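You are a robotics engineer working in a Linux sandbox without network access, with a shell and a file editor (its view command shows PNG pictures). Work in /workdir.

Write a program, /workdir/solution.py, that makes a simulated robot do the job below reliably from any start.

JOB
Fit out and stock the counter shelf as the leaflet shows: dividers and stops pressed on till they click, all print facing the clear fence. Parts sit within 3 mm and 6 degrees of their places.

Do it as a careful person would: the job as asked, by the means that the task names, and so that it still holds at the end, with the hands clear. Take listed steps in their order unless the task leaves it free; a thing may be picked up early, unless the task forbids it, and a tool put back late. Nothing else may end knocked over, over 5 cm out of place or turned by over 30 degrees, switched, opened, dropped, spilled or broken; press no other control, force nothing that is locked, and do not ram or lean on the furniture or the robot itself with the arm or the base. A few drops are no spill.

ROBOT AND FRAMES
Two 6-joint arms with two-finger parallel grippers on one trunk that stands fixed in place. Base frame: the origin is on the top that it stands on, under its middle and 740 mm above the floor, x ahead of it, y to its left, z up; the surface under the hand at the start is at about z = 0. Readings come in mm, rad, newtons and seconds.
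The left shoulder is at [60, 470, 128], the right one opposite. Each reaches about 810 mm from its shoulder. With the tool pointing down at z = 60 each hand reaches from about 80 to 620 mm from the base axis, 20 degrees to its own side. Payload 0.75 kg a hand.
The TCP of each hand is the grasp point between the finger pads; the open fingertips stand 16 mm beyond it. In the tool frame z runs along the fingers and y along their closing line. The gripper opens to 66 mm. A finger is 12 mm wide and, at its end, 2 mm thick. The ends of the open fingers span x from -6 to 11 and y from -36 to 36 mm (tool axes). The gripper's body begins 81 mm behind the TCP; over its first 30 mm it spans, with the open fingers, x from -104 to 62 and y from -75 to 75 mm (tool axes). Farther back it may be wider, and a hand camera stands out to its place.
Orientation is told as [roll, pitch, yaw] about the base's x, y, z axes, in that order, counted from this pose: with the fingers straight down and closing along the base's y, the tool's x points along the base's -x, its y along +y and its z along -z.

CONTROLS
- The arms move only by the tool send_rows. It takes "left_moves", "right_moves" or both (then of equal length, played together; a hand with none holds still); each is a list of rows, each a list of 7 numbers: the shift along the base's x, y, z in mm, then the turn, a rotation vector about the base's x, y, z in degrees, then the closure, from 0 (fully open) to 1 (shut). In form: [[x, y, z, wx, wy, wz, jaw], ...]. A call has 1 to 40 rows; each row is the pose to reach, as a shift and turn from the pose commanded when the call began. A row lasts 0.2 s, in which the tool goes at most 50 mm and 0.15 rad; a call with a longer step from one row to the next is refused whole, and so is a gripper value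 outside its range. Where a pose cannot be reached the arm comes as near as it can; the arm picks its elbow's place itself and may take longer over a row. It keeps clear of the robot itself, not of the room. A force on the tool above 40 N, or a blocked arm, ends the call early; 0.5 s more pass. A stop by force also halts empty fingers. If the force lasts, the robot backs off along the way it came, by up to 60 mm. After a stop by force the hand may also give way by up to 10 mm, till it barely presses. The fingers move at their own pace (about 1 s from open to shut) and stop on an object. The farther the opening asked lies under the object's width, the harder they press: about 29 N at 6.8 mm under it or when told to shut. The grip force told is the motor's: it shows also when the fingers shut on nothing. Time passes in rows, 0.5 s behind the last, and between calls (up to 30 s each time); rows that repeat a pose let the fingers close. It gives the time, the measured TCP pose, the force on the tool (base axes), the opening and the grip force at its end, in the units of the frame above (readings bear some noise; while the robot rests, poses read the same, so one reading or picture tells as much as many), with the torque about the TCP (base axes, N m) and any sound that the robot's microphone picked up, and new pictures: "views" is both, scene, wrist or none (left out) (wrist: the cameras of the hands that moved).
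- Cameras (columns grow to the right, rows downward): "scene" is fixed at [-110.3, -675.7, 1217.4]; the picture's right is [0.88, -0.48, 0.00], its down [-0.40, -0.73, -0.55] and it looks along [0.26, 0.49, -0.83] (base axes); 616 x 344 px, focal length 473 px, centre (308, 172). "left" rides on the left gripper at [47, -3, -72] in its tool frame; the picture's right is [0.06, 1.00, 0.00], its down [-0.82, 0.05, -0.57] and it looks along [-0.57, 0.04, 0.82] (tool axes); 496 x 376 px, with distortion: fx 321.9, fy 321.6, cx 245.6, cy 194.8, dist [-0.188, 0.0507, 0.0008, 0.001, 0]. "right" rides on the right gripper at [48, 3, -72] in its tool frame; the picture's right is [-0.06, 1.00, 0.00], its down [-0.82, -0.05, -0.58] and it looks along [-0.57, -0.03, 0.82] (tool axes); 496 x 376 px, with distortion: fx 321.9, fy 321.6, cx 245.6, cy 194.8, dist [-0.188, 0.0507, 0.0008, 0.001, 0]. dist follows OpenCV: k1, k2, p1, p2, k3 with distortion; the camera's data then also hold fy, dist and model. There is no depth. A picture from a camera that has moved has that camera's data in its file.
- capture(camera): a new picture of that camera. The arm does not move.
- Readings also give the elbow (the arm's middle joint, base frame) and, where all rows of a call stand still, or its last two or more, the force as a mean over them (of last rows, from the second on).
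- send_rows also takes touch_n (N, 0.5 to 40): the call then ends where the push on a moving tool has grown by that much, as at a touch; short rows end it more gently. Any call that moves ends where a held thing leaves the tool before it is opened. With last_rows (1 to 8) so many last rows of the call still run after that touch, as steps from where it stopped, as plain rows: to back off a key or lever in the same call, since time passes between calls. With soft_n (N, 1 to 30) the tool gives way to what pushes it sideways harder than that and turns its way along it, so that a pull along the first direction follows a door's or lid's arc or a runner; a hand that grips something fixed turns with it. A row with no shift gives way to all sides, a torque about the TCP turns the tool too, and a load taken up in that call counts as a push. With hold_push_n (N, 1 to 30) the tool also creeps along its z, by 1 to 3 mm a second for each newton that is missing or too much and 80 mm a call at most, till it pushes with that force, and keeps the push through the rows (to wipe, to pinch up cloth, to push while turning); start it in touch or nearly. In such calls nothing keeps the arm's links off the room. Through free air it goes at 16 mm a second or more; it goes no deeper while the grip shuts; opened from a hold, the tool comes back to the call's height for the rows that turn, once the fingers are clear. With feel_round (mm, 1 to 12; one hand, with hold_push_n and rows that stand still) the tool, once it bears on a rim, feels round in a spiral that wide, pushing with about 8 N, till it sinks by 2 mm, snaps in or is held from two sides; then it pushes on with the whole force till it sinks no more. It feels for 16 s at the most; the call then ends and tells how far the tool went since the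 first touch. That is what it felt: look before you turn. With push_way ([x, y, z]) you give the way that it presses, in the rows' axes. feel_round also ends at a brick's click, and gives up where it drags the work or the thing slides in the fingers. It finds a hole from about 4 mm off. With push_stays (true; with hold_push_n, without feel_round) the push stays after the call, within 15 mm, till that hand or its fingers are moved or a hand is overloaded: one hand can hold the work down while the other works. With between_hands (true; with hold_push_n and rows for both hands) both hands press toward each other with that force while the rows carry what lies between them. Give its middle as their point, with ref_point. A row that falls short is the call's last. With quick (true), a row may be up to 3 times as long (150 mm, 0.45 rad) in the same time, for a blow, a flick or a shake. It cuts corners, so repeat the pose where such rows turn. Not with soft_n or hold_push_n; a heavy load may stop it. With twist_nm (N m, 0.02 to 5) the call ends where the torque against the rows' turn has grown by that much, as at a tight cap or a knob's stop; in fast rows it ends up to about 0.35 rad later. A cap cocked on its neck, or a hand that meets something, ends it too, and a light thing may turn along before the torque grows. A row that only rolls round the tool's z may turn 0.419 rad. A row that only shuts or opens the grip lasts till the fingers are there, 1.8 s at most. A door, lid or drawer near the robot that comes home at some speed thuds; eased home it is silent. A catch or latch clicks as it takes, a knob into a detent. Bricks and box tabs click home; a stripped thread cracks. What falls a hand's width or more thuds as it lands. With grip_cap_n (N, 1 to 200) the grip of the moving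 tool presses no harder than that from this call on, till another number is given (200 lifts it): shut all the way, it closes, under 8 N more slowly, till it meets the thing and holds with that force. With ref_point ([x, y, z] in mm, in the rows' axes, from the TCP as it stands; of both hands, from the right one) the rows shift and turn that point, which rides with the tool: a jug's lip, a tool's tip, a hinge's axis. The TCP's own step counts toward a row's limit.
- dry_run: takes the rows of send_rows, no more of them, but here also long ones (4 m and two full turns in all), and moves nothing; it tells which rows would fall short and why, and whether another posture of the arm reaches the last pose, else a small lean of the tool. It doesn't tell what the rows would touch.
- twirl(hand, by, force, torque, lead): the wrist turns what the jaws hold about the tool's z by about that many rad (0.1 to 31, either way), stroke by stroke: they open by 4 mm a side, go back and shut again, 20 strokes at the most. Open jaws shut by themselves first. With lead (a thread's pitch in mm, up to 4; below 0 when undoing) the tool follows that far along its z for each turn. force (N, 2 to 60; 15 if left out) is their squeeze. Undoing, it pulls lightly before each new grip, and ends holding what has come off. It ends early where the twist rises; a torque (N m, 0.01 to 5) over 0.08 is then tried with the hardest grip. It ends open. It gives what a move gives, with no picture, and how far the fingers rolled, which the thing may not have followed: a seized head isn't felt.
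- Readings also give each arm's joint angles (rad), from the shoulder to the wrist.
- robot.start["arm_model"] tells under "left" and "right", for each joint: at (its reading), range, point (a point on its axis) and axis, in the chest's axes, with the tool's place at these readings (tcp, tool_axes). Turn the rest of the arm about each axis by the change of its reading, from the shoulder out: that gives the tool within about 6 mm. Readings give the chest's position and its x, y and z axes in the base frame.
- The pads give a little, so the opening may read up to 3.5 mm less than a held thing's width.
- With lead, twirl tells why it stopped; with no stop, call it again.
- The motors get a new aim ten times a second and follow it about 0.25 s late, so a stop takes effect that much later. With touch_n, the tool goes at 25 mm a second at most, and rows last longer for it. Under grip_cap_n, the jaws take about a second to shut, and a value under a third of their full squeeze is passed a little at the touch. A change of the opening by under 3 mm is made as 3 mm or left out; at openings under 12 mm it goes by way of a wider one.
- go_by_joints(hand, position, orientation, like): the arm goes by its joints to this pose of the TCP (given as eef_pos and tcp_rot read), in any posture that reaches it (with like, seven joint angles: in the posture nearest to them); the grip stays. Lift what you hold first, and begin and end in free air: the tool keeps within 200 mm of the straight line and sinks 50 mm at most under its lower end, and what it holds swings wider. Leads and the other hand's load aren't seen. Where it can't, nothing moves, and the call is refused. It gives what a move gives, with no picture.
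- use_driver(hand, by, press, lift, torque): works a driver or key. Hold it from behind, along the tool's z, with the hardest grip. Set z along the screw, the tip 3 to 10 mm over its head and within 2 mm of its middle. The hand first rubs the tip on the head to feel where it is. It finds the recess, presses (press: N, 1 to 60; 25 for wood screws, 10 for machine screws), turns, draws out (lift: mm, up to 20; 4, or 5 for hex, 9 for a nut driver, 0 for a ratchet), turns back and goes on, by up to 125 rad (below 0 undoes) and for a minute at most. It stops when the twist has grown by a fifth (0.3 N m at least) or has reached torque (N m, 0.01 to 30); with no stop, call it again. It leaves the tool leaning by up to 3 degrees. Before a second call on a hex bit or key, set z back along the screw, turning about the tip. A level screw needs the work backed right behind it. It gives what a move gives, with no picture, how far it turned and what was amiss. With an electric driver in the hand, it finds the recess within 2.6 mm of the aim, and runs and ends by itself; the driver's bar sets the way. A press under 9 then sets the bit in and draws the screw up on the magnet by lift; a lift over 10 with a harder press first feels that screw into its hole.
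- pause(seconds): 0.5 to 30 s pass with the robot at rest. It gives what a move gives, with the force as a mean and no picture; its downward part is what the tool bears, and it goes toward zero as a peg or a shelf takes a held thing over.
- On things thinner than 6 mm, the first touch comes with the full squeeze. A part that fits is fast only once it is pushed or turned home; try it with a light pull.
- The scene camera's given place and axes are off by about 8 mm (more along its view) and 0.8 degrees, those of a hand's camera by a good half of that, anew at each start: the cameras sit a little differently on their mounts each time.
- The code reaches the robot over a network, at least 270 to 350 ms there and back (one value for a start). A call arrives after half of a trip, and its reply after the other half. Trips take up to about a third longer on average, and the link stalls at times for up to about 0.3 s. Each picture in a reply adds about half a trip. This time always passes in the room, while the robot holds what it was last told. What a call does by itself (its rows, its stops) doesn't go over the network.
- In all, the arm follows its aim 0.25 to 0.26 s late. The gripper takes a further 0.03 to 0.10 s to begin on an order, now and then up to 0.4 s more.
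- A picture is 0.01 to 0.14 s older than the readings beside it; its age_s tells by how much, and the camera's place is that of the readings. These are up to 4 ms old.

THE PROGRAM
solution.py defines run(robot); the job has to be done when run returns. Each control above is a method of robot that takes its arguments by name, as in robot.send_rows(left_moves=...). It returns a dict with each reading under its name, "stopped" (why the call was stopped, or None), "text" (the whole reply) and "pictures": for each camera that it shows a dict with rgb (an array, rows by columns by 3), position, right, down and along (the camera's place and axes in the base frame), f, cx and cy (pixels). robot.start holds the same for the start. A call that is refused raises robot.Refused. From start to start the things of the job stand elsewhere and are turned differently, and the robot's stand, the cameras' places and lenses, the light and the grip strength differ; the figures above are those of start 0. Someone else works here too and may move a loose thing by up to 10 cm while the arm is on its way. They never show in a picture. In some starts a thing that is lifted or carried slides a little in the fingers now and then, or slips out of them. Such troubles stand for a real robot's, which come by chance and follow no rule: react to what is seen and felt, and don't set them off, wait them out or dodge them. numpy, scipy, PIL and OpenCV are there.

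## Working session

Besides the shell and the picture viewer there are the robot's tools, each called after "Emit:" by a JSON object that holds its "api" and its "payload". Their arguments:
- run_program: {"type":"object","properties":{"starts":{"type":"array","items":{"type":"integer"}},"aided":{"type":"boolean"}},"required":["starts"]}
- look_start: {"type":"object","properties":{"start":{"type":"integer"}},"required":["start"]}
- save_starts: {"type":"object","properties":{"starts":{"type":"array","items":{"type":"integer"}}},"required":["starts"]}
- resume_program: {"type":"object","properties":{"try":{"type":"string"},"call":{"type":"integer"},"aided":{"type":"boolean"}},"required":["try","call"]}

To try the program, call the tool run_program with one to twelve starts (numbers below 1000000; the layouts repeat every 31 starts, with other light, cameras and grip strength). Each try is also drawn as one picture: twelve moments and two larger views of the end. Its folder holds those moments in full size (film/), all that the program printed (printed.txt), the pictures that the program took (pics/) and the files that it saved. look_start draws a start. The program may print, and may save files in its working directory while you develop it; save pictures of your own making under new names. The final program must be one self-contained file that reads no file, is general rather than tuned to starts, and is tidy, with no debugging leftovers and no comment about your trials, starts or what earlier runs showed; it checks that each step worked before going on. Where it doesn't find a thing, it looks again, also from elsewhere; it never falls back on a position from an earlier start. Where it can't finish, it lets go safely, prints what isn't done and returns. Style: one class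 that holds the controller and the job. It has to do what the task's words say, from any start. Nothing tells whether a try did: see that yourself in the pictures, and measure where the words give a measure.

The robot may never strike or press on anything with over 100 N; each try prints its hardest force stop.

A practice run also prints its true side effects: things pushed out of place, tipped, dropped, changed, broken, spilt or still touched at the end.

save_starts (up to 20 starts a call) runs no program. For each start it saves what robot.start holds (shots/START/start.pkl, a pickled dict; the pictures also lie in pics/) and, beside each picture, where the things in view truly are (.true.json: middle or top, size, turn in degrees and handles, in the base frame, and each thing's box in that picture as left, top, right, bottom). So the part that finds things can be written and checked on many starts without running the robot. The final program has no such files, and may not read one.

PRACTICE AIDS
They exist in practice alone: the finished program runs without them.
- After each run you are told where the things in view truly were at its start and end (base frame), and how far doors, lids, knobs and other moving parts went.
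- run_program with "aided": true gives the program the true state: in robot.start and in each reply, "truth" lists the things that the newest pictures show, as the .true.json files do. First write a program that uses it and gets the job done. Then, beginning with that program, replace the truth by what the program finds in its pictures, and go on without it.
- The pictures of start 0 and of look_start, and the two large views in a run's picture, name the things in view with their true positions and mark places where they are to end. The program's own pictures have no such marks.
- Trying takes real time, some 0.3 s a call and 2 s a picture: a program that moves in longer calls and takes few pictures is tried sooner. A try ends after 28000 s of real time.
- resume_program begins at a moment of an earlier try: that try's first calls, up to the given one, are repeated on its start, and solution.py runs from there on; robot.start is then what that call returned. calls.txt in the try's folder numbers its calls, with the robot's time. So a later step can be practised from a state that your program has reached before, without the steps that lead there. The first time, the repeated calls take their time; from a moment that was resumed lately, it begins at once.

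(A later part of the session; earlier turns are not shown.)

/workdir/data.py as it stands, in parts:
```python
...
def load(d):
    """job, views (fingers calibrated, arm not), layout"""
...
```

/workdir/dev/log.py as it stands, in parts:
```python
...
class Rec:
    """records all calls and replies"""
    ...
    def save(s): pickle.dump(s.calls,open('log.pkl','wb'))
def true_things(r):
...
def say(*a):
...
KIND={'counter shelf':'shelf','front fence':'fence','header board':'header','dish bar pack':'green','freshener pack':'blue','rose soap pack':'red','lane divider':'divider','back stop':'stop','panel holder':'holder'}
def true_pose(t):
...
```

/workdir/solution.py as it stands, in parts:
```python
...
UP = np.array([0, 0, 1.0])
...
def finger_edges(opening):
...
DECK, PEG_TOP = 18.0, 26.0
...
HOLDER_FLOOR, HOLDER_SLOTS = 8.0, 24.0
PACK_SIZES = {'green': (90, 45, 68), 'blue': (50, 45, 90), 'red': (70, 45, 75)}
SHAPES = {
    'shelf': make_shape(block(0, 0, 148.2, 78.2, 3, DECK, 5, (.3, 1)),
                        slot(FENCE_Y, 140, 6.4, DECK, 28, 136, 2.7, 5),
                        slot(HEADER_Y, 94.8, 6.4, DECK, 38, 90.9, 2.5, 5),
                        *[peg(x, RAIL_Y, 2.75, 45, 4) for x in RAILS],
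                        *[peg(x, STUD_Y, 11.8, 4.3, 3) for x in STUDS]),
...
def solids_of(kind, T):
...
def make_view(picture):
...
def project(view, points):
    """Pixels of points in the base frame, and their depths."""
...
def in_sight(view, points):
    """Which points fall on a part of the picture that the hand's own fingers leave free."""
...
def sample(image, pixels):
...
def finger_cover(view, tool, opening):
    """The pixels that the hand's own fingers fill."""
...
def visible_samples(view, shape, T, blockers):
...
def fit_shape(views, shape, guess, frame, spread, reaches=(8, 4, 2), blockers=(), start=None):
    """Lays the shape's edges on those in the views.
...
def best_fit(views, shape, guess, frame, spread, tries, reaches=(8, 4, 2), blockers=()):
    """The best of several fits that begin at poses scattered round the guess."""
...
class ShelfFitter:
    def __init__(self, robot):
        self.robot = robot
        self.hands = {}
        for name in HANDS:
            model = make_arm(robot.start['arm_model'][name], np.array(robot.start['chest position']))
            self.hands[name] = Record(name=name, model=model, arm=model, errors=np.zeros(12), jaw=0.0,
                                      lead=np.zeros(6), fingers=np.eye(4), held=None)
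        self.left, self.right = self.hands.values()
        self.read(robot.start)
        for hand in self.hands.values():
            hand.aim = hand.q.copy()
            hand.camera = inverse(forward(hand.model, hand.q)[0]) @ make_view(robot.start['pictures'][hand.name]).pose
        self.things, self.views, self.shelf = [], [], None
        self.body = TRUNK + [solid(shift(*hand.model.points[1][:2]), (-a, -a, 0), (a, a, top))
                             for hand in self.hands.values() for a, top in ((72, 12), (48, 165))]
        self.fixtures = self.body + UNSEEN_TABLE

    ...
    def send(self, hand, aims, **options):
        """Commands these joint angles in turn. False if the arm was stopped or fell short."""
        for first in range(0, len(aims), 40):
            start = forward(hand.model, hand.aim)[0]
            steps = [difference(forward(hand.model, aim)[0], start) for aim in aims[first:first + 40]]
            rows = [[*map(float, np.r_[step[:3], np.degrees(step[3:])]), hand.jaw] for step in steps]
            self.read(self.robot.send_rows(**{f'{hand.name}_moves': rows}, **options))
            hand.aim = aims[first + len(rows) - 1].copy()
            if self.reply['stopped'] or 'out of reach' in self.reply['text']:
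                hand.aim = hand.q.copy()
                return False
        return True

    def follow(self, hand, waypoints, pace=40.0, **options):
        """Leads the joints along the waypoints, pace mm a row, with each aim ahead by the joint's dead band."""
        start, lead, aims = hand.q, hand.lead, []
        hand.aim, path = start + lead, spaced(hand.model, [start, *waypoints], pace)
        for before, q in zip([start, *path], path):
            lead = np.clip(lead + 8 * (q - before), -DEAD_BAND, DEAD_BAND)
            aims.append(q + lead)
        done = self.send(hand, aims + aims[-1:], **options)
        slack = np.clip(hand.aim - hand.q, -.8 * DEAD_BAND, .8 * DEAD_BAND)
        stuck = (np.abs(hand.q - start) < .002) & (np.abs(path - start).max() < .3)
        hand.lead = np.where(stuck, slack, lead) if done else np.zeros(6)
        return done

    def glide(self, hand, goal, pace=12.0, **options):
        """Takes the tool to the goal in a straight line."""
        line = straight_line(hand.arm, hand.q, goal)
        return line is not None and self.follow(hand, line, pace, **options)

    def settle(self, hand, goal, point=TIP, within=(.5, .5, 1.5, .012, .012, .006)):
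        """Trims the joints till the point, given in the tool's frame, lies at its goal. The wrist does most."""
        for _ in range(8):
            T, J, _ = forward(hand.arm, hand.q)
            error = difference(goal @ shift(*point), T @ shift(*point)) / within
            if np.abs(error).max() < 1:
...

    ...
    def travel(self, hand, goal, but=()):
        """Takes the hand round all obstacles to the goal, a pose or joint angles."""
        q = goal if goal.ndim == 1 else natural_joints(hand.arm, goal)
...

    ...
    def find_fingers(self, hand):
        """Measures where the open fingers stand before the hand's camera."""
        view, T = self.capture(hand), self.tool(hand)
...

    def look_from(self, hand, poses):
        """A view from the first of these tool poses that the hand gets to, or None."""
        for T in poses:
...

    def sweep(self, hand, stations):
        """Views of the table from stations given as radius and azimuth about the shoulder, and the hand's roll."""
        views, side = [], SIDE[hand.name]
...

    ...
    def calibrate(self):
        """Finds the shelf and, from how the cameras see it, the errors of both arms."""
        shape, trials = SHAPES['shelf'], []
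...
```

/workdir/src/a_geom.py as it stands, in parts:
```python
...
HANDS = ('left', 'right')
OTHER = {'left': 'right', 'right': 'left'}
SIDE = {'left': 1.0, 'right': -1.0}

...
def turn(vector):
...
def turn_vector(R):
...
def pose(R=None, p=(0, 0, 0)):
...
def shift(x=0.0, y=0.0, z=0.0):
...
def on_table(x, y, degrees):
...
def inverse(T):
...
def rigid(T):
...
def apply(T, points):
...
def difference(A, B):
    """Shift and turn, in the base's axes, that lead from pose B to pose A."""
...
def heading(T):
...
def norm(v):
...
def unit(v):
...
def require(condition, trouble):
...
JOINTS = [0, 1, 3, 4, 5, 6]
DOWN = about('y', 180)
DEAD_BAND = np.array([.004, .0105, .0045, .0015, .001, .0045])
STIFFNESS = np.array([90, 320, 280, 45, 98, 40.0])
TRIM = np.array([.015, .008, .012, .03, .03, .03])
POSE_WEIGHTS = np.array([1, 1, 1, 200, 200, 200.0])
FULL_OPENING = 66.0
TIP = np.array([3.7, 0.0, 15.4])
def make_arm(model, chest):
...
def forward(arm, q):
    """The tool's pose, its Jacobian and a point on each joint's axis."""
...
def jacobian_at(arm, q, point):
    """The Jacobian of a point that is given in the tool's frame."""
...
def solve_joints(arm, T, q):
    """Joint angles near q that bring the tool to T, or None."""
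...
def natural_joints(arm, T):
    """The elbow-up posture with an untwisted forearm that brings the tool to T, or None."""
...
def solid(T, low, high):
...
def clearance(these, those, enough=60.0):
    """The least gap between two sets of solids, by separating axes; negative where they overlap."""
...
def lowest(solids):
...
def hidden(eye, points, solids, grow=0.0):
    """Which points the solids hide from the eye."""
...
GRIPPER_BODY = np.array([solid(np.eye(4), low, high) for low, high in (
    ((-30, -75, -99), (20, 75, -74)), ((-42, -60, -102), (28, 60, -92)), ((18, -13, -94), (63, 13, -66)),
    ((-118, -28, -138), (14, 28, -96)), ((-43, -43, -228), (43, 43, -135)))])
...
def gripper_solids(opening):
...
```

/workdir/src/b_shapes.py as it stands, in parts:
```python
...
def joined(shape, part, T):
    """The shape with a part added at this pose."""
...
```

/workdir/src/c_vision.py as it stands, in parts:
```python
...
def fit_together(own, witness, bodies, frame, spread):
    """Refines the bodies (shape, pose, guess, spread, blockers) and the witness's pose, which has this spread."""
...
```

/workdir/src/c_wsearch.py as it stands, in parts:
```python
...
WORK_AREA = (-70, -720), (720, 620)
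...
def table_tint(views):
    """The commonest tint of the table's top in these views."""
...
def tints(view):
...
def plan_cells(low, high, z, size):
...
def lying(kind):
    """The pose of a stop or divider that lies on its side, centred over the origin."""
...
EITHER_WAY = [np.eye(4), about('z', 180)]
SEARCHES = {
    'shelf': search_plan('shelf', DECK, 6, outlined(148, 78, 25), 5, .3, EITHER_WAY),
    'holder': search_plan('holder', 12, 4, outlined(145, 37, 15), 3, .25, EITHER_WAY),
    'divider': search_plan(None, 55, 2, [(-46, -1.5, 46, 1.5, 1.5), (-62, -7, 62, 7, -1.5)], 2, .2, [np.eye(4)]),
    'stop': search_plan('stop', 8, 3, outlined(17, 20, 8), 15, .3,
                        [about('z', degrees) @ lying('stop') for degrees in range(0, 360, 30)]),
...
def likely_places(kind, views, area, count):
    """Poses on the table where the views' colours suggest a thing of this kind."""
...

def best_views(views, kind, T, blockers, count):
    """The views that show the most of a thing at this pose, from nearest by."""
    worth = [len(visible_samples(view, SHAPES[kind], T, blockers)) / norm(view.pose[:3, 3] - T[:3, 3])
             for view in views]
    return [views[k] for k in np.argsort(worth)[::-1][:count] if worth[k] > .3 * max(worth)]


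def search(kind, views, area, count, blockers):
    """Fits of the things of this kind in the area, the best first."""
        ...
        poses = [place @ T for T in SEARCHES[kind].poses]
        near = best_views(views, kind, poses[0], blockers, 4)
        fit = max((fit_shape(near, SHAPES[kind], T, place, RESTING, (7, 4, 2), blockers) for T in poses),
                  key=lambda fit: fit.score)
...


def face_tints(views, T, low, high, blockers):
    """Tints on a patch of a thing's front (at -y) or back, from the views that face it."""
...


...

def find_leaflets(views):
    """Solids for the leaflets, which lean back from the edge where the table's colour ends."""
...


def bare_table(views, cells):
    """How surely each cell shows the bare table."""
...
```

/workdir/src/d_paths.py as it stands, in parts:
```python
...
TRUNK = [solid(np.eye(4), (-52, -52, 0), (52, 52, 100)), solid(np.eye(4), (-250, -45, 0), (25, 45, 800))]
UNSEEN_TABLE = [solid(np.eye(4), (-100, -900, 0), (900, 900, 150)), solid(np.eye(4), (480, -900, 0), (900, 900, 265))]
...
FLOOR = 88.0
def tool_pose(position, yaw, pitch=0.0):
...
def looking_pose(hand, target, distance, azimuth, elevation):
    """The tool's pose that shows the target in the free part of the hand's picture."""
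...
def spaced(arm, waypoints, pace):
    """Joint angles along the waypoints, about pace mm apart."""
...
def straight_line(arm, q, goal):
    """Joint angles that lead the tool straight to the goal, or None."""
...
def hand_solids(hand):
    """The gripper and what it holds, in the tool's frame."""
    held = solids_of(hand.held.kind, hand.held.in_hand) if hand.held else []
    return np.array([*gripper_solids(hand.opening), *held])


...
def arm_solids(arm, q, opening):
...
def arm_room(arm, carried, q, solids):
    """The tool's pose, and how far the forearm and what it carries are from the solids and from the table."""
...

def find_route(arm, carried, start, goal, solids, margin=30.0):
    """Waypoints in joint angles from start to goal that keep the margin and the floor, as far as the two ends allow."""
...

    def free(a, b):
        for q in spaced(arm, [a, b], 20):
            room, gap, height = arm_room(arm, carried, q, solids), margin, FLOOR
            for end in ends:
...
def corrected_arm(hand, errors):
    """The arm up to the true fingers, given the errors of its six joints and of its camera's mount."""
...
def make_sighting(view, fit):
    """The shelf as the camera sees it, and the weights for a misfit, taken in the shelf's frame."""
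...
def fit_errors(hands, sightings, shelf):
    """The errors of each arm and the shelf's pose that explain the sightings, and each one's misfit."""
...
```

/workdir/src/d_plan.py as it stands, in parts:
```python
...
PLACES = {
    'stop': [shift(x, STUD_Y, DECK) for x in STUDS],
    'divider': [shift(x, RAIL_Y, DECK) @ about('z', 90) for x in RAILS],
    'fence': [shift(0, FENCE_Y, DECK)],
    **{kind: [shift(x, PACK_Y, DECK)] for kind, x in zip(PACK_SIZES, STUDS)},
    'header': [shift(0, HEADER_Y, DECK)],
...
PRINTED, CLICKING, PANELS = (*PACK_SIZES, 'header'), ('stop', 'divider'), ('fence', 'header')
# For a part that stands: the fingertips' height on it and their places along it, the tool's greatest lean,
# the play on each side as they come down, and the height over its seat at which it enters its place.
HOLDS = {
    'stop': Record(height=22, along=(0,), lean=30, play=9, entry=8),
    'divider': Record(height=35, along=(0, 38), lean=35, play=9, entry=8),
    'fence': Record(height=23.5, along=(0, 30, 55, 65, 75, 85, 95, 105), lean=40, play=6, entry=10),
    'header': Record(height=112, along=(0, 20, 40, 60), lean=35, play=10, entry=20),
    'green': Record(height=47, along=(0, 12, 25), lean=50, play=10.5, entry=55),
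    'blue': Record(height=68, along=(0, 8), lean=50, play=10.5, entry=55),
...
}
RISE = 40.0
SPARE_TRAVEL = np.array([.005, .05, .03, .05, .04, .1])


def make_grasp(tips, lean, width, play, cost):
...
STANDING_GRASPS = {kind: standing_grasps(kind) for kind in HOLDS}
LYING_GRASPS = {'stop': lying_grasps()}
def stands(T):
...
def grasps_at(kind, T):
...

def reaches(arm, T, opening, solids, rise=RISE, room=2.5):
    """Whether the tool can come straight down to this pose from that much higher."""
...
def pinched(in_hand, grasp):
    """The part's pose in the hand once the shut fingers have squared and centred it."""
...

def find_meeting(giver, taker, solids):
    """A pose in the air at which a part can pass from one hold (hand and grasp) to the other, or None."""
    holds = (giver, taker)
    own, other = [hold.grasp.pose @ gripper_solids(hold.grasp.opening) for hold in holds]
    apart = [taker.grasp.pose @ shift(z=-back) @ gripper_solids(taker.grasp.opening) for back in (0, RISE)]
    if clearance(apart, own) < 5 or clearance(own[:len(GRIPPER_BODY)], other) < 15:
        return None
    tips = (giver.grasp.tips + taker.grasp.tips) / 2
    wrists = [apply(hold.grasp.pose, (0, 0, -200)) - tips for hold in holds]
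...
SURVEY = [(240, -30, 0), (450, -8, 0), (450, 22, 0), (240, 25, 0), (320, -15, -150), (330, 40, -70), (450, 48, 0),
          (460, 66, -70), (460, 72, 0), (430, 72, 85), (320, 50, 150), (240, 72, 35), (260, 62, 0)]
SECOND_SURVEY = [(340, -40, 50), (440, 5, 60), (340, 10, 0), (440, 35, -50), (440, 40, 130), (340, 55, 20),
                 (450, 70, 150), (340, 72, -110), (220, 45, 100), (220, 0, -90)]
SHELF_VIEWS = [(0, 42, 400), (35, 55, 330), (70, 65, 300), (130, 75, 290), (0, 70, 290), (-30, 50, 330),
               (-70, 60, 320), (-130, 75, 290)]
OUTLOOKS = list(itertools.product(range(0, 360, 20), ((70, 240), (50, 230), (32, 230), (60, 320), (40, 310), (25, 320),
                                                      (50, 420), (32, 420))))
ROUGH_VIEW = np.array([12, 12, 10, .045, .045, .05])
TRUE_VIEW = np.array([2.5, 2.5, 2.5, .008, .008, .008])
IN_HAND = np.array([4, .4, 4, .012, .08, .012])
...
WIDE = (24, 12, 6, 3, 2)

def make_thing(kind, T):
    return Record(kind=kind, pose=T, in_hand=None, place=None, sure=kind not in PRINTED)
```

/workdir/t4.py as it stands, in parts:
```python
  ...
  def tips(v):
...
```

```bash
cd /workdir && cat dev/log.py dev/cal.py dev/x3.py data.py t17.py build.py; ls runs
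```

```text
import pickle, time
np.set_printoptions(precision=1,suppress=True,linewidth=200)
class Rec:
    """records all calls and replies"""
    def __init__(s,robot):
        s.r=robot; s.start=robot.start; s.Refused=robot.Refused; s.calls=[('start',{},robot.start)]; s.truth={}; s.npic=0
    def __getattr__(s,name):
        f=getattr(s.r,name)
        def g(**kw):
            r=f(**kw); s.calls.append((name,kw,r)); s.npic+=len(r.get('pictures') or {}); return r
        return g
    def save(s): pickle.dump(s.calls,open('log.pkl','wb'))
def true_things(r):
    t=r.get('truth') or []
    return t if isinstance(t,list) else t['things']
LOGF=[None]
def say(*a):
    if LOGF[0] is None: LOGF[0]=open('say.txt','w')
    print(*a,file=LOGF[0],flush=True)
def save_state(j,name='state.pkl'):
    for v in j.views: v.slopes=v.tints=None
    pickle.dump({k:v for k,v in vars(j).items() if k not in('robot','reply')},open(name,'wb'))
def load_state(path,robot):
    j=ShelfFitter.__new__(ShelfFitter); vars(j).update(pickle.load(open(path,'rb'))); j.robot=robot; j.read(robot.start); return j
KIND={'counter shelf':'shelf','front fence':'fence','header board':'header','dish bar pack':'green','freshener pack':'blue','rose soap pack':'red','lane divider':'divider','back stop':'stop','panel holder':'holder'}
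def true_pose(t):
    k=KIND.get(t['name']); c=t['centre']
    if k=='stop': return shift(*c)@about('z',t['yaw'])@about('x',t['tilt'])@shift(z=-21)
    return shift(c[0],c[1],t['foot_top_z'][0])@about('z',t['yaw']+(90 if k=='divider' else 0))
def layout(C):
    out=[]
    for n,k,r in C:
        for t in true_things(r):
            if not any(o['name']==t['name'] and norm(np.array(o['centre'])-t['centre'])<5 for o in out): out.append(t)
    return out
def shot(view,name): cv2.imwrite(name+'.png',view.rgb[...,::-1])
def run(robot):
    rec=Rec(robot); j=ShelfFitter(rec)
    try:
        say(j.survey())
        L=layout(rec.calls); G=j.shelf.pose@inverse(true_pose([t for t in L if t['name']=='counter shelf'][0]))
        j.things+=[make_thing(KIND[t['name']],G@true_pose(t)) for t in L if t['name'] in KIND and t['name']!='counter shelf']
        j.G=G; say(G,[t.kind for t in j.things],len(rec.calls)); save_state(j)
        try: say(len(open('/workdir/build.py').read()))
        except Exception as e: say('read',e)
    finally: rec.save()
def run(robot):
    rec=Rec(robot); j=load_state('/workdir/runs/015_start4/state.pkl',rec); L,R=j.left,j.right
    L.lead=np.zeros(6); R.lead=np.zeros(6); th=L.held; P=th.in_hand[:3,3]; K=np.array([90,320,280,45,98,40.]); h=L
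    def st(tag,pic=True):
        d=difference(j.pose_of(th),j.goal); r=j.reply; t=None
        if pic:
            c=rec.capture(camera='right'); t=[t for t in true_things(c) if t['name']=='lane divider' and abs(t['centre'][1]-24)<20]
            if tag=='hover': say(t)
            t=[(t['centre'],t['yaw'],t.get('tilt'),t['foot_top_z']) for t in t]
        say(tag,f"t{r['t']}",d[:3],np.degrees(d[3:]),'F',r['left_contact_force'],'stopped',r['stopped'],[l for l in r['text'].split('\n') if not l.startswith(('left','right','chest','t:'))],t)
    def push(F):
        T,J,_=forward(h.arm,h.q); return (J[:3]+np.cross(J[3:].T,T[:3,:3]@P).T).T@np.array([0,0,-F])/1000/K
    try:
        j.set_opening(h,12); T=shift(25)@j.tool(h); j.glide(h,T); j.settle(h,T); j.set_opening(h,0); j.set_opening(h,0); say(j.reply['left_opening'])
        th.in_hand=inverse(j.tool(h))@shift(z=2)@j.goal; P=th.in_hand[:3,3]; T=j.goal@inverse(th.in_hand); j.glide(h,shift(z=1.5)@T)
        off=h.aim-h.q
        for F in (4,8,12,15,18,21,24,28,32):
            z=j.pose_of(th)[2,3]-j.goal[2,3]
            j.send(h,[solve_joints(h.arm,shift(z=z)@T,h.q)+off+push(F)]*3); st(f'F {F}'); say([k for k in j.reply if not k.startswith(('left','right','chest'))])
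        z=j.pose_of(th)[2,3]-j.goal[2,3]
        j.send(h,[solve_joints(h.arm,shift(z=z)@T,h.q)+off]*3); st('relax')
        for k in range(4):
            j.send(h,[h.aim+push(-5)]*3); st('pull')
    finally: rec.save()
import pickle,glob,os,numpy as np,build,time,sys
from mont import mont
exec(build.source())
np.set_printoptions(precision=1,suppress=True,linewidth=200)
KIND={'counter shelf':'shelf','front fence':'fence','header board':'header','dish bar pack':'green','freshener pack':'blue','rose soap pack':'red','lane divider':'divider','back stop':'stop','panel holder':'holder','counter shelf leaflet':'leaflet','offer sign leaflet':'leaflet'}
def true_things(r):
    t=r.get('truth') or []
    return t if isinstance(t,list) else t['things']
def true_pose(t):
    k=KIND.get(t['name']); c=t['centre']
    if k=='stop': return shift(*c)@about('z',t['yaw'])@about('x',t['tilt'])@shift(z=-21)
    return shift(c[0],c[1],t['foot_top_z'][0])@about('z',t['yaw']+(90 if k=='divider' else 0))
def layout(C):
    out=[]
    for n,k,r in C:
        for t in true_things(r):
            if not any(o['name']==t['name'] and norm(np.array(o['centre'])-t['centre'])<5 for o in out): out.append(t)
    return out
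class Replay:
    def __init__(s,start): s.start=start; s.next=None
    def capture(s,camera): return s.next
def load(d):
    """job, views (fingers calibrated, arm not), layout"""
    C=pickle.load(open(d+'/log.pkl','rb')); rp=Replay(C[0][2]); j=ShelfFitter(rp); V=[]; done=set()
    for n,k,r in C[1:]:
        if n=='send_rows': j.read(r)
        if n=='capture':
            h=j.hands[k['camera']]; rp.next=r
            if h.name not in done: done.add(h.name); assert j.find_fingers(h)
            else: V.append(j.capture(h))
    return j,V,layout(C)
def draw(im,view,kind,T,col=(0,255,255),s=1):
    sh=SHAPES[kind]; i=visible_samples(view,sh,T,[])
    for p in project(view,apply(T,sh.points[i]))[0]: cv2.circle(im,tuple(np.round((p+.5)*s-.5).astype(int).tolist()),0,col,-1)
    return im
def bgr(view,s=1): return cv2.resize(view.rgb[...,::-1],None,fx=s,fy=s,interpolation=cv2.INTER_CUBIC) if s!=1 else view.rgb[...,::-1].copy()
SURVEYS=sorted(glob.glob('runs/011_start*'))
def load_cal(d):
    j,V,L=load(d); E,Ts=pickle.load(open(d+'/cal.pkl','rb'))
    for h,e in zip(j.hands.values(),E): h.errors=e; h.arm=corrected_arm(h,e)
    for v in V: v.pose=forward(v.hand.arm,v.q)[0]@v.hand.camera
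    T=true_pose([t for t in L if t['name']=='counter shelf'][0]); G=Ts@inverse(T)
    return j,V,[Record(kind=KIND.get(t['name'],t['name']),pose=G@true_pose(t),t=t) for t in L],Ts
exec(open('data.py').read())
import json
S=pickle.load(open('shots/0/start.pkl','rb')); arms={h:make_arm(S['arm_model'][h],np.array([0,0,128.])) for h in HANDS}
BASES=[solid(shift(60,s*470),(-75,-75,0),(75,75,12)) for s in (1,-1)]+[solid(shift(60,s*470),(-50,-50,0),(50,50,165)) for s in (1,-1)]
def lay(n):
    T={}
    for f in glob.glob(f'shots/{n}/pics/*.true.json'):
        for t in json.load(open(f))['things']: T[(t['name'],tuple(t['centre']))]=t
    return [Record(kind=KIND[t['name']],pose=true_pose(t)) for t in T.values() if t['name'] in KIND]
LG=lying_grasps()
for n in range(int(sys.argv[1]),31,2):
    TH=lay(n); sh=[t for t in TH if t.kind=='shelf'][0]; o=[]
    def sol(but): return [s for t in TH if t.kind in SHAPES and t is not but for s in solids_of(t.kind,t.pose)]+[solid(t.pose@shift(0,-96)@about('x',-28),(-218,-3,0),(218,90,303)) for t in TH if t.kind=='leaflet']+TRUNK+BASES
    def ok(h,T,g,k,so,release=False): return reaches(arms[h],T@g.pose,HOLDS[k].rise,g.width+8 if release else g.opening,so)
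    def first(h,Ts,G,k,so,release=False):
        for g in G:
            if any(ok(h,T,g,k,so,release) for T in Ts): return g
    f=lambda g:'--' if g is None else f'{g.cost:.0f}'
    for k in PLACES:
        src=[t for t in TH if t.kind==k]; part=[]
        G=GRASPS[k]
        if k in('stop','divider'):
            for t in src: part.append('/'.join(f(first(h,[t.pose],LG if k=='stop' else G,k,sol(t))) for h in HANDS))
            part.append('>')
            for t in src: TH.remove(t)
            for P in PLACES[k]: part.append('/'.join(f(first(h,[sh.pose@P],G,k,sol(None),True)) for h in HANDS))
            TH+=[Record(kind=k,pose=sh.pose@P) for P in PLACES[k]]
        elif src:
            t=src[0]; so=sol(t); goals=[sh.pose@PLACES[k][0]@E for E in (EITHER_WAY if k in UNPRINTED else EITHER_WAY[:1])]
            g=next((g for g in G if ok('right',t.pose,g,k,so) and any(ok('right',T,g,k,so,True) for T in goals)),None)
            part.append(f(g))
            if g is None or g.cost>3: part.append('('+'/'.join(f(first(h,[t.pose],G,k,so)) for h in HANDS)+'>'+'/'.join(f(first(h,goals,G,k,so,True)) for h in HANDS)+')')
            t.pose=goals[0]
        o.append(k[:2]+' '+' '.join(part))
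    print(n,' | '.join(o),flush=True)
"""build.py [dev file ...]: src/*.py (+ dev files) -> solution.py"""
import sys,glob
def source(): return ''.join(open(f).read() for f in sorted(glob.glob('/workdir/src/*.py')))
if __name__=='__main__':
    s=source()+''.join('\n\n'+open(f).read() for f in sys.argv[1:])
    compile(s,'solution.py','exec'); open('/workdir/solution.py','w').write(s); print(len(s.splitlines()),'lines')
002_start1
004_start0
005_start0
005_start1
005_start13
006_start2
006_start5
007_start3
007_start4
008_start0
009_start0
010_start0
011_start31
011_start32
011_start33
011_start34
011_start35
011_start36
011_start37
011_start38
011_start39
011_start40
012_start3
013_start3
014_start4
015_start4
016_start4
017_start4
018_start4
019_start4
020_start4
021_start4
022_start4
023_start4
024_start4
```

View /workdir/start0/pics/000_scene.png

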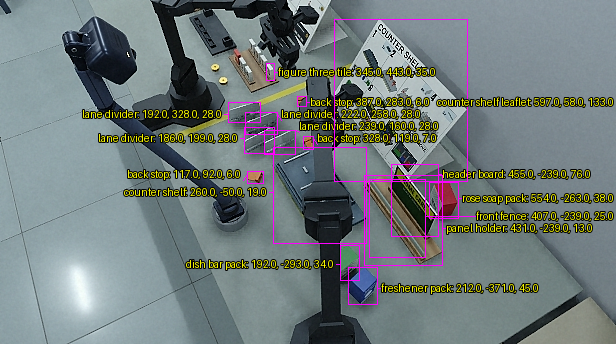

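```bash
cd /workdir && for f in t15.py t16.py t18.py t22.py; do echo "## $f"; cat $f; done; cat dev/x2.py; cat runs/011_start31/calls.txt | tail -3; ls runs/011_start31 runs/014_start4
```

```text
## t15.py
exec(open('data.py').read())
D=[];LF=[]
for d in [SURVEYS[i] for i in (1,2,3,4,7,9)]:
    j,V,TH,Ts=load_cal(d); H=[t for t in TH if t.kind=='holder'][0]; hd=[t for t in TH if t.kind=='header'][0]
    sc=[len(visible_samples(v,SHAPES['holder'],H.pose,[]))/norm(v.pose[:3,3]-H.pose[:3,3]) for v in V]
    for i in np.argsort(sc)[::-1][:4]: D.append([V[i],H.pose])
    lf=[t for t in TH if t.t['name']=='counter shelf leaflet'][0]; LF.append((V,lf.pose))
def shape(p): return make_shape(block(0,0,p[0],p[1],0,p[2],5,(.4,1)),block(0,-24,p[3],p[4],p[2],p[5],5),block(0,24,p[6],p[7],p[2],p[8],5))
def score(p,refit=False):
    s=shape(p); o=[]
    for x in D:
        bl=solids_of('header',x[1]@shift(0,24,8))+solids_of('fence',x[1]@shift(0,-24,8))
        f=fit_shape([x[0]],s,x[1],x[1],(2,2,1,.003,.003,.01),(5,3,2) if refit else (2,),bl); o.append(f.score)
        if refit: x[1]=f.pose
    return np.mean(o)
p=np.array([145,37.5,8,141,8,25,96,8,25.])
for step in (2,1,.5):
    best=score(p,True); best=score(p)
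    for i in range(9):
        for sg in (1,-1):
            while True:
                q=p.copy(); q[i]+=sg*step; s=score(q)
                if s>best: p,best=q,s
                else: break
    print(step,p,best)
def leaf(p): return make_shape((loft([[(-210,p[0],p[1]),(210,p[0],p[1]),(210,p[2],265),(-210,p[2],265)],[(-210,p[0]+2,p[1]-1),(210,p[0]+2,p[1]-1),(210,p[2]+2,264),(-210,p[2]+2,264)]],10),[]))
for y0 in (-99,-96,-93):
    print(y0,[ (y1,round(np.mean([fit_shape(V,leaf([y0,2,y1]),T,T,(3,3,.5,.002,.002,.01),(5,3,2)).score for V,T in LF[:3]]),2)) for y1 in (20,30,35,40,45,50,60,75,90)])
## t16.py
exec(open('data.py').read())
print(lying('stop')@shift(z=21),lying('divider')@shift(z=27.5)) if 0 else 0
for d in SURVEYS[int(sys.argv[1])::2]:
    j,V,TH,Ts=load_cal(d); t0=time.time()
    for h in j.hands.values(): h.table=table_tint([v for v in V if v.hand is h])
    print(d,[(t.pose@shift(0,-96))[:2,3] for t in TH if t.kind=='leaflet'],end=' ')
    bl=find_leaflets(V)+solids_of('shelf',Ts)+TRUNK
    for kind,n in (('holder',2),('green',2),('blue',2),('red',2),('stop',5),('divider',9)):
        o=[]
        for f in search(kind,V,WORK_AREA,n,bl):
            c=lambda T:apply(T,[(0,0,20)])[0]
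            t=min([t for t in TH if t.kind==kind],key=lambda t:norm(c(t.pose)-c(f.pose))); e=norm(c(t.pose)-c(f.pose)); a=(heading(f.pose)-heading(t.pose)+180)%360-180
            if kind in PACK_SIZES and e<20:
                ev=print_evidence(V,kind,f.pose,bl); ex=f' ev{ev*np.cos(np.radians(a)):.2f}'
            else: ex=''
            if kind!='stop' and kind!='holder': a=(a+90)%180-90
            o.append(f'{f.likeness:.2f}/{f.score:.2f} '+(f'e{e:.1f} a{a:.0f}{ex}' if e<20 else 'FALSE'))
        print('   ',kind,' | '.join(o))
    print(time.time()-t0)
## t18.py
exec(open('data.py').read())
O=pickle.load(open('runs/012_start3/grip.pkl','rb')); ims=[]
def rect(i,axis,off,lo,hi):
    v,T,op=O[i]; a,z=np.meshgrid(np.arange(lo,hi,1/3),np.arange(-240,30,1/3)); P=np.zeros(a.shape+(3,)); P[...,axis]=a; P[...,1-axis]=off; P[...,2]=z
    im=sample(v.rgb[...,::-1].copy(),project(v,apply(T,P))[0]); im=(255*(im/255.)**.5).astype(np.uint8)
    for k in range(-240,30,20): cv2.line(im,(0,(k+240)*3),(2000,(k+240)*3),(0,0,255) if k%100==0 else (0,200,255),1); cv2.putText(im,str(k),(0,(k+240)*3-2),0,.4,(255,0,0))
    for k in range(-120,121,20): cv2.line(im,((k-lo)*3,0),((k-lo)*3,2000),(0,0,255) if k%100==0 else (0,200,255),1); cv2.putText(im,str(k),((k-lo)*3,805),0,.4,(255,0,0))
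    print(apply(inverse(T),v.pose[:3,3])); return im
mont([rect(6,0,0,-120,80),rect(8,1,-20,-90,90),rect(11,1,20,-90,60)],'v/a.png',3,.85)
## t22.py
exec(open('data.py').read())
o=[]
for d in SURVEYS:
    j,V,TH,Ts=load_cal(d)
    for h in j.hands.values():
        M=inverse(h.model.tool)@h.arm.tool
        o.append(np.r_[h.fingers[:3,3],M[:3,3],turn_vector(M)*1e3])
o=np.array(o); print(o.mean(0),o.std(0))
def run(robot):
    rec=Rec(robot); j=load_state('/workdir/runs/014_start4/state.pkl',rec); L,R=j.left,j.right
    L.lead=np.zeros(6); R.lead=np.zeros(6); out=[]
    try:
        for h,p in ((L,(400,300)),(R,(200,-330)),(R,(420,0))):
            T=tool_pose((*p,TIP[2]),0); j.set_opening(h,0)
            if not j.travel(h,shift(z=50)@T): say('no'); continue
            j.glide(h,shift(z=8)@T); j.settle(h,shift(z=4)@T); seq=[]
            def go(d,tag):
                j.send(h,[h.aim+d]*2); r=j.reply; Tn,J,_=forward(h.model,h.q); tau=J.T@np.r_[np.array(r[h.name+'_contact_force'])/1000,r[h.name+'_moment']]
                seq.append((tag,h.aim-h.q,tau,h.q.copy())); say(tag,difference(j.tool(h),T)[:3],r[h.name+'_contact_force'],((h.aim-h.q)*1e3).round(),tau.round(2).tolist())
            J=forward(h.model,h.q)[1]; K=np.array([300,300,270,80,80,80.])
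            for k in range(4): j.glide(h,shift(z=2-2*k)@T); say('z',2-2*k,difference(j.tool(h),T)[:3],j.reply[h.name+'_contact_force'])
            F=lambda *f:J[:3].T@np.array(f)/1000/K
            for k in range(5): go(F(0,0,-4),'down')
            for ax in (0,1):
                for s in (1,1,-1,-1,-1,-1,1,1): go(F(*np.eye(3)[ax]*s*4),'xy'[ax])
            for k in range(6): go(F(0,0,4),'up')
            out.append(seq); j.glide(h,shift(z=60)@T)
            if h is L: j.park(h)
        pickle.dump(out,open('k.pkl','wb'))
    finally: rec.save()
72 132.4 s send_rows
73 132.7 s capture
74 139.6 s send_rows
runs/011_start31:
cal.pkl
calls.txt
film
film.png
log.pkl
pics
printed.txt
say.txt
solution.py

runs/014_start4:
calls.txt
film
film.png
log.pkl
pics
printed.txt
say.txt
solution.py
state.pkl
```

```bash
cd /workdir && export OMP_NUM_THREADS=1 OPENBLAS_NUM_THREADS=1 && (python3 t16.py 0 > o0.txt 2>&1 & python3 t16.py 1 > o1.txt 2>&1; wait); cat o0.txt o1.txt | cut -c1-230
```

```text
runs/011_start31 [array([501.5,  54.5]), array([509.2, 706.5])]     holder 0.51/0.57 e1.6 a-1 | 0.41/0.25 FALSE
    green 0.70/0.59 e3.0 a-1 ev1.02
    blue 0.70/0.62 e3.4 a0 ev0.60
    red 0.57/0.43 e2.9 a-0 ev-0.10
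    stop 0.75/0.59 e2.6 a-1 | 0.70/0.47 e4.4 a2 | 0.71/0.45 e3.5 a4
    divider 0.49/0.58 e3.4 a0 | 0.59/0.47 e3.0 a-0 | 0.53/0.50 e4.0 a0 | 0.37/0.34 FALSE | 0.33/0.35 e7.2 a1 | 0.30/0.31 FALSE | 0.38/0.23 FALSE | 0.35/0.23 FALSE | 0.33/0.00 FALSE
10.958742618560791
runs/011_start33 [array([508.5, 513.4]), array([ 500.9, -156.6])]     holder 0.48/0.44 e3.2 a-0 | 0.37/0.19 FALSE
    green 0.85/0.58 e3.3 a-0 ev0.70
    blue 0.71/0.53 e2.9 a1 ev1.32
    red 0.77/0.72 e4.4 a-0 ev0.60
    stop 0.76/0.60 e1.7 a0 | 0.72/0.50 e5.1 a-1 | 0.72/0.42 e1.1 a-0
    divider 0.54/0.67 e9.4 a-0 | 0.58/0.59 e4.7 a0 | 0.44/0.68 e2.6 a0 | 0.45/0.50 e1.0 a-1 | 0.46/0.46 FALSE | 0.57/0.28 FALSE | 0.32/0.22 FALSE | 0.40/0.15 FALSE | 0.34/0.16 FALSE
10.428070545196533
runs/011_start35 [array([516.1, 118.6])]     holder 0.48/0.57 e6.1 a0 | 0.30/0.21 FALSE
    green 0.77/0.71 e4.1 a-0 ev1.50
    blue 0.67/0.71 e2.2 a-1 ev1.18
    red 0.63/0.62 e4.2 a-0 ev1.23
    stop 0.72/0.50 e3.7 a1 | 0.57/0.59 e4.4 a1 | 0.73/0.45 e5.5 a1
    divider 0.55/0.74 e2.7 a0 | 0.58/0.65 e2.7 a-0 | 0.63/0.55 e2.9 a0 | 0.53/0.65 e3.6 a0 | 0.39/0.46 FALSE | 0.31/0.33 FALSE | 0.40/0.24 FALSE | 0.31/0.29 FALSE | 0.31/0.21 FALSE
11.204418897628784
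runs/011_start37 [array([574.7, 190. ])]     holder 0.41/0.33 e4.7 a2 | 0.28/0.16 FALSE
    green 0.69/0.69 e4.2 a-0 ev0.50
    blue 0.53/0.64 e4.5 a-1 ev0.71
    red 0.57/0.77 e4.7 a-0 ev1.00
    stop 0.72/0.59 e2.7 a-1 | 0.71/0.58 e3.4 a1 | 0.70/0.59 e3.9 a1
    divider 0.55/0.66 e3.4 a-0 | 0.49/0.70 e3.7 a0 | 0.47/0.69 e3.1 a-0 | 0.52/0.61 e3.9 a-0 | 0.37/0.46 FALSE | 0.46/0.35 FALSE | 0.43/0.21 FALSE | 0.36/0.24 FALSE | 0.34/0.26 FALSE
11.126482248306274
runs/011_start39 [array([512.4,  13.1]), array([499.7, 668.3])]     holder 0.52/0.60 e5.2 a-1 | 0.39/0.18 FALSE
    green 0.70/0.74 e4.1 a-0 ev1.00
    blue 0.63/0.74 e3.0 a0 ev1.00
    red 0.75/0.56 e2.9 a-0 ev0.50
    stop 0.76/0.64 e4.1 a0 | 0.72/0.63 e2.5 a0 | 0.75/0.58 e9.6 a1
    divider 0.59/0.55 e5.7 a0 | 0.47/0.64 e4.0 a-0 | 0.40/0.65 e6.8 a0 | 0.43/0.52 e5.8 a-0 | 0.51/0.43 FALSE | 0.45/0.32 FALSE | 0.35/0.34 FALSE | 0.36/0.31 FALSE | 0.43/0.24 FALSE
10.912850379943848
runs/011_start32 [array([566.8, 139.6])]     holder 0.45/0.56 e2.2 a-0 | 0.33/0.16 FALSE
    green 0.71/0.79 e3.1 a0 ev1.72
    blue 0.73/0.69 e2.4 a0 ev1.26
    red 0.52/0.69 e3.1 a-1 ev0.85
    stop 0.72/0.61 e3.3 a-1 | 0.72/0.52 e3.6 a1 | 0.56/0.57 e6.9 a-2
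    divider 0.49/0.78 e3.1 a-1 | 0.48/0.72 e3.5 a-1 | 0.47/0.54 e3.7 a0 | 0.37/0.65 e3.9 a-0 | 0.31/0.30 FALSE | 0.46/0.19 FALSE | 0.28/0.25 FALSE | 0.26/0.20 e15.5 a-1 | 0.30/0.11 FALSE
11.396922588348389
runs/011_start34 [array([550.8, 137.6])]     holder 0.49/0.64 e5.4 a-0 | 0.35/0.17 FALSE
    green 0.72/0.72 e4.0 a-0 ev1.00
    blue 0.61/0.67 e3.5 a0 ev1.38 | 0.29/0.25 FALSE
    red 0.72/0.73 e2.3 a1 ev0.94
    stop 0.73/0.64 e4.4 a0 | 0.77/0.60 e4.1 a-1 | 0.72/0.61 e5.0 a-1
    divider 0.52/0.71 e2.6 a-0 | 0.36/0.66 e3.7 a-0 | 0.40/0.58 e1.9 a-0 | 0.33/0.70 e4.6 a0 | 0.45/0.41 FALSE | 0.35/0.28 FALSE | 0.32/0.31 FALSE | 0.32/0.22 FALSE
11.68278169631958
runs/011_start36 [array([ 549.4, -131.5]), array([549.9, 562.9])]     holder 0.52/0.37 e3.4 a2 | 0.40/0.23 FALSE
    green 0.77/0.70 e3.5 a-0 ev1.18
    blue 0.71/0.62 e3.5 a1 ev1.32
    red 0.69/0.63 e2.3 a0 ev0.83
    stop 0.75/0.55 e4.7 a-1 | 0.73/0.45 e3.2 a-1 | 0.74/0.37 e1.8 a1
    divider 0.64/0.63 e3.2 a-0 | 0.64/0.58 e2.1 a-0 | 0.63/0.54 e0.9 a-1 | 0.65/0.50 e2.0 a-0 | 0.38/0.47 FALSE | 0.32/0.43 FALSE | 0.36/0.22 FALSE | 0.38/0.17 FALSE | 0.47/0.10 FALSE
10.350921630859375
runs/011_start38 [array([564. , -36.3]), array([552.7, 662.6])]     holder 0.46/0.43 e2.3 a1 | 0.38/0.21 FALSE
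    green 0.69/0.69 e2.5 a1 ev1.00
    blue 0.63/0.68 e1.7 a-1 ev0.67
    red 0.71/0.68 e2.9 a0 ev1.00
    stop 0.74/0.70 e2.2 a-0 | 0.65/0.58 e3.5 a2 | 0.71/0.52 e3.5 a1
    divider 0.63/0.65 e0.8 a0 | 0.58/0.65 e4.2 a0 | 0.52/0.68 e1.7 a0 | 0.61/0.56 e2.6 a-0 | 0.48/0.51 FALSE | 0.43/0.43 FALSE | 0.42/0.19 FALSE | 0.42/0.16 FALSE | 0.42/0.12 FALSE
10.889846086502075
runs/011_start40 [array([509.8, 152.1]), array([508.8, 708.1])]     holder 0.56/0.66 e4.0 a-0 | 0.36/0.16 FALSE
    green 0.71/0.65 e2.7 a-0 ev0.25 | 0.25/0.15 FALSE
    blue 0.47/0.72 e4.3 a-0 ev0.67 | 0.27/0.31 FALSE
    red 0.54/0.59 e3.4 a-1 ev0.85 | 0.28/0.33 FALSE
    stop 0.77/0.67 e1.5 a-0 | 0.70/0.65 e3.6 a1 | 0.63/0.61 e4.6 a3
    divider 0.46/0.52 e1.9 a0 | 0.38/0.62 e4.8 a-0 | 0.39/0.57 e3.1 a0 | 0.40/0.50 FALSE | 0.50/0.28 FALSE | 0.37/0.37 FALSE | 0.46/0.28 FALSE | 0.44/0.27 FALSE | 0.37/0.24 FALSE
11.498891115188599
```

```bash
cd /workdir && python3 - <<'EOF'
import re
def sub(path, old, new, count=1):
    s=open(path).read(); assert old in s, (path, old); open(path,'w').write(s.replace(old,new) if count==0 else s.replace(old,new,count))
# search takes the shape
sub('src/c_wsearch.py','''def best_views(views, kind, T, blockers, count):
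    """The views that show the most of a thing at this pose, from nearest by."""
    worth = [len(visible_samples(view, SHAPES[kind], T, blockers)) / norm(view.pose[:3, 3] - T[:3, 3])
             for view in views]
    return [views[k] for k in np.argsort(worth)[::-1][:count] if worth[k] > .3 * max(worth)]


def search(kind, views, area, count, blockers):''','''def view_worth(view, shape, T, blockers):
    """How much of the shape the view shows, and from how near."""
    return len(visible_samples(view, shape, T, blockers)) / norm(view.pose[:3, 3] - T[:3, 3])


def best_views(views, shape, T, blockers, count):
    worth = [view_worth(view, shape, T, blockers) for view in views]
    return [views[k] for k in np.argsort(worth)[::-1][:count] if worth[k] > .3 * max(worth)]


def search(kind, shape, views, area, count, blockers):''')
sub('src/c_wsearch.py','''        near = best_views(views, kind, poses[0], blockers, 4)
        fit = max((fit_shape(near, SHAPES[kind], T, place,''','''        near = best_views(views, shape, poses[0], blockers, 4)
        fit = max((fit_shape(near, shape, T, place,''')
s=open('src/c_wsearch.py').read()
a=s.index('def face_tints'); b=s.index('def find_leaflets')
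s=s[:a]+'''def face_points(view, kind, T, side, blockers):
    """The points that the view shows of a thing's front (side -1) or back (side 1), where print may lie."""
    a, b, top = SHAPES[kind].high
    low, high = (top - 42, top - 14) if kind == 'header' else (12, top - 12)
    points = apply(T, np.random.default_rng(0).uniform((11 - a, 0, low), (a - 11, 0, high), (60, 3)) + (0, side * b, 0))
    way = view.pose[:3, 3] - points.mean(0)
    facing = side * T[:3, 1] @ way > .2 * norm(way) and norm(way) < 650
    return points[facing & in_sight(view, points) & ~hidden(view.pose[:3, 3], points, blockers + view.others, 2.0)]


def print_evidence(views, kind, T, blockers):
    """Above zero if the print lies on the front at this pose, below if on the back; near zero if unseen."""
    evidence = 0.0
    for side in (-1, 1):
        found = [tint for view in views if len(points := face_points(view, kind, T, side, blockers))
                 for tint in sample(tints(view), project(view, points)[0])]
        if len(found) > 15:
            printed = (np.abs(np.array(found)[:, :2] - (0, .02)).max(1) > .12).mean()
            evidence += -side * (printed - .5) * min(len(found), 120) / 60
    return evidence


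'''+s[b:]
open('src/c_wsearch.py','w').write(s)
sub('src/d_paths.py','solids_of(hand.held.kind, hand.held.in_hand)','solids_of(hand.held.kind, hand.held.pose)')
sub('src/d_paths.py','def find_route(arm, carried, start, goal, solids, margin=30.0):','def find_route(arm, carried, start, goal, solids, floor, margin=30.0):')
sub('src/d_paths.py','solids), margin, FLOOR','solids), margin, floor')
sub('src/d_plan.py','''def make_thing(kind, T):
    return Record(kind=kind, pose=T, in_hand=None, place=None, sure=kind not in PRINTED)''','''def make_thing(kind, base=None, T=np.eye(4)):
    """A thing whose pose is given on its base: a hand, another thing, or None for the table."""
    return Record(kind=kind, base=base, pose=T, lost=base is None, print_known=kind not in PRINTED)''')
sub('src/d_plan.py','''# the play on each side as they come down, and the height over its seat at which it enters its place.''','''# the play on each side as they come down, and the heights over its seat at which it arrives and enters its place.''')
s=open('src/d_plan.py').read()
s=s.replace('play=9, entry=8','play=9, hover=40, entry=8').replace('play=6, entry=10','play=6, hover=40, entry=10').replace('play=10, entry=20','play=10, hover=45, entry=20').replace('play=10.5, entry=55','play=10.5, hover=70, entry=11')
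open('src/d_plan.py','w').write(s)
EOF
cat > src/e_control.py <<'EOF'


# ---------------------------------------------------------------- the controller and the job

class ShelfFitter:
    def __init__(self, robot):
        self.robot = robot
        self.hands = []
        for name in HANDS:
            model = make_arm(robot.start['arm_model'][name], np.array(robot.start['chest position']))
            self.hands.append(Record(name=name, model=model, arm=model, errors=np.zeros(12), jaw=0.0,
                                     lead=np.zeros(6), held=None, grasp=None))
        self.read(robot.start)
        for hand in self.hands:
            hand.aim, hand.sight = hand.q.copy(), make_view(robot.start['pictures'][hand.name])
            hand.camera = inverse(self.pose_of(hand)) @ hand.sight.pose
        self.body = TRUNK + [solid(shift(*hand.model.points[1][:2]), (-a, -a, 0), (a, a, top))
                             for hand in self.hands for a, top in ((72, 12), (48, 165))]
        self.fixtures, self.views = self.body + UNSEEN_TABLE, []
        self.shelf, self.holder = make_thing('shelf'), make_thing('holder')
        self.things = [self.shelf, self.holder,
                       make_thing('fence', self.holder, shift(0, -HOLDER_SLOTS, HOLDER_FLOOR)),
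                       make_thing('header', self.holder, shift(0, HOLDER_SLOTS, HOLDER_FLOOR)),
                       *[make_thing(kind) for kind in (*PACK_SIZES, *CLICKING) for _ in PLACES[kind]]]

    # ------------------------------------------------------------ where things are

    def other(self, hand):
        return self.hands[hand is self.hands[0]]

    def pose_of(self, item):
        """The pose of a hand's tool or of a thing."""
        if item is None:
            return np.eye(4)
        return forward(item.arm, item.q)[0] if hasattr(item, 'arm') else self.pose_of(item.base) @ item.pose

    def put(self, thing, T, base):
        thing.base, thing.pose = base, rigid(inverse(self.pose_of(base)) @ T)

    def shape_of(self, thing):
        """The thing's shape with all that it carries."""
        shape = SHAPES[thing.kind]
        for part in self.things:
            if part.base is thing:
                shape = joined(shape, SHAPES[part.kind], part.pose)
        return shape

    def solids(self, *but):
        """The fixtures and all things whose place is known, but for these and what they carry."""
        unknown = [*but, *[thing for thing in self.things if thing.lost]]
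        return self.fixtures + [box for thing in self.things
                                if not any(item is thing or item is thing.base for item in unknown)
                                for box in solids_of(thing.kind, self.pose_of(thing))]

    def solids_of_arm(self, hand):
        return arm_solids(hand.arm, hand.q, hand.opening)

    def floor(self):
        """The height that a travelling hand keeps: above all things whose place is unknown."""
        return max([FLOOR] + [self.shape_of(thing).high[2] + 12 for thing in self.things if thing.lost])

    # ------------------------------------------------------------ moving

    def read(self, reply):
        self.reply = reply
        for hand in self.hands:
            R = Rotation.from_euler('xyz', reply[f'{hand.name}_tcp_rot']).as_matrix()
            q = np.array(reply[f'{hand.name}_joint angles'])[JOINTS]
            T, J, _ = forward(hand.model, q)
            error = difference(pose(R, reply[f'{hand.name}_eef_pos']) @ DOWN, T) * POSE_WEIGHTS
            J = J * POSE_WEIGHTS[:, None]
            hand.q = q + np.linalg.solve(J.T @ J + 25 * np.eye(6), J.T @ error)
            hand.opening = reply[f'{hand.name}_opening']
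            hand.force = np.array(reply[f'{hand.name}_contact_force'])

    def send(self, hand, aims, **options):
        """Commands these joint angles in turn. False if the arm was stopped or fell short."""
        for first in range(0, len(aims), 40):
            start = forward(hand.model, hand.aim)[0]
            steps = [difference(forward(hand.model, aim)[0], start) for aim in aims[first:first + 40]]
            rows = [[*map(float, np.r_[step[:3], np.degrees(step[3:])]), hand.jaw] for step in steps]
            self.read(self.robot.send_rows(**{f'{hand.name}_moves': rows}, **options))
            hand.aim = aims[first + len(rows) - 1].copy()
            if self.reply['stopped'] or 'out of reach' in self.reply['text']:
                hand.aim = hand.q.copy()
                return False
        return True

    def follow(self, hand, waypoints, pace=40.0, **options):
        """Leads the joints along the waypoints, pace mm a row, with each aim ahead by the joint's dead band."""
        start, lead, aims = hand.q, hand.lead, []
        hand.aim, path = start + lead, spaced(hand.model, [start, *waypoints], pace)
        for before, q in zip([start, *path], path):
            lead = np.clip(lead + 8 * (q - before), -DEAD_BAND, DEAD_BAND)
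            aims.append(q + lead)
        done = self.send(hand, aims + aims[-1:], **options)
        slack = np.clip(hand.aim - hand.q, -.8 * DEAD_BAND, .8 * DEAD_BAND)
        stuck = (np.abs(hand.q - start) < .002) & (np.abs(path - start).max() < .3)
        hand.lead = np.where(stuck, slack, lead) if done else np.zeros(6)
        return done

    def glide(self, hand, goal, pace=12.0, **options):
        """Takes the tool to the goal in a straight line."""
        line = straight_line(hand.arm, hand.q, goal)
        return line is not None and self.follow(hand, line, pace, **options)

    def settle(self, hand, goal, point=TIP, within=FINE):
        """Trims the joints till the point, given in the tool's frame, lies at its goal. The wrist does most."""
        for _ in range(8):
            error = difference(goal @ shift(*point), self.pose_of(hand) @ shift(*point)) / within
            if np.abs(error).max() < 1:
                return True
            J = jacobian_at(hand.arm, hand.q, point) / np.array(within)[:, None]
            step = np.linalg.solve(J.T @ J + np.diag(1 / TRIM ** 2), J.T @ error)
            against = (step * hand.lead < 0) & (np.abs(step) < .35 * DEAD_BAND)
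            step = np.linalg.solve(J.T @ J + np.diag(1 / TRIM ** 2 + 1e9 * against), J.T @ error)
            if not self.follow(hand, [hand.q + step], 12) or norm(hand.force) > 14:
                return False
        return False

    def set_opening(self, hand, opening):
        if abs(hand.jaw - (1 - opening / FULL_OPENING)) > .005:
            hand.jaw = float(1 - opening / FULL_OPENING)
            self.send(hand, [hand.aim] * 2)

    def travel(self, hand, goal):
        """Takes the hand round all obstacles to the goal, a pose or joint angles."""
        q = goal if goal.ndim == 1 else natural_joints(hand.arm, goal)
        solids = self.solids(hand) + self.solids_of_arm(self.other(hand))
        route = None if q is None else find_route(hand.arm, hand_solids(hand), hand.q, q, solids, self.floor())
        return route is not None and self.follow(hand, route)

    def park(self, hand):
        T = tool_pose((330, SIDE[hand.name] * 520, 330), 0)
        return norm(self.pose_of(hand)[:3, 3] - T[:3, 3]) < 40 or self.travel(hand, T)

    # ------------------------------------------------------------ looking

    def capture(self, hand):
        view = make_view(self.robot.capture(camera=hand.name)['pictures'][hand.name])
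        view.hand, view.q, view.others = hand, hand.q.copy(), self.solids_of_arm(self.other(hand))
        view.pose = self.pose_of(hand) @ hand.camera
        view.covered = finger_cover(view, self.pose_of(hand), hand.opening)
        return view

    def find_fingers(self, hand):
        """Measures where the open fingers stand before the hand's camera."""
        view, T = self.capture(hand), self.pose_of(hand)
        hand.sight.covered, view.covered = view.covered, np.zeros_like(view.covered)
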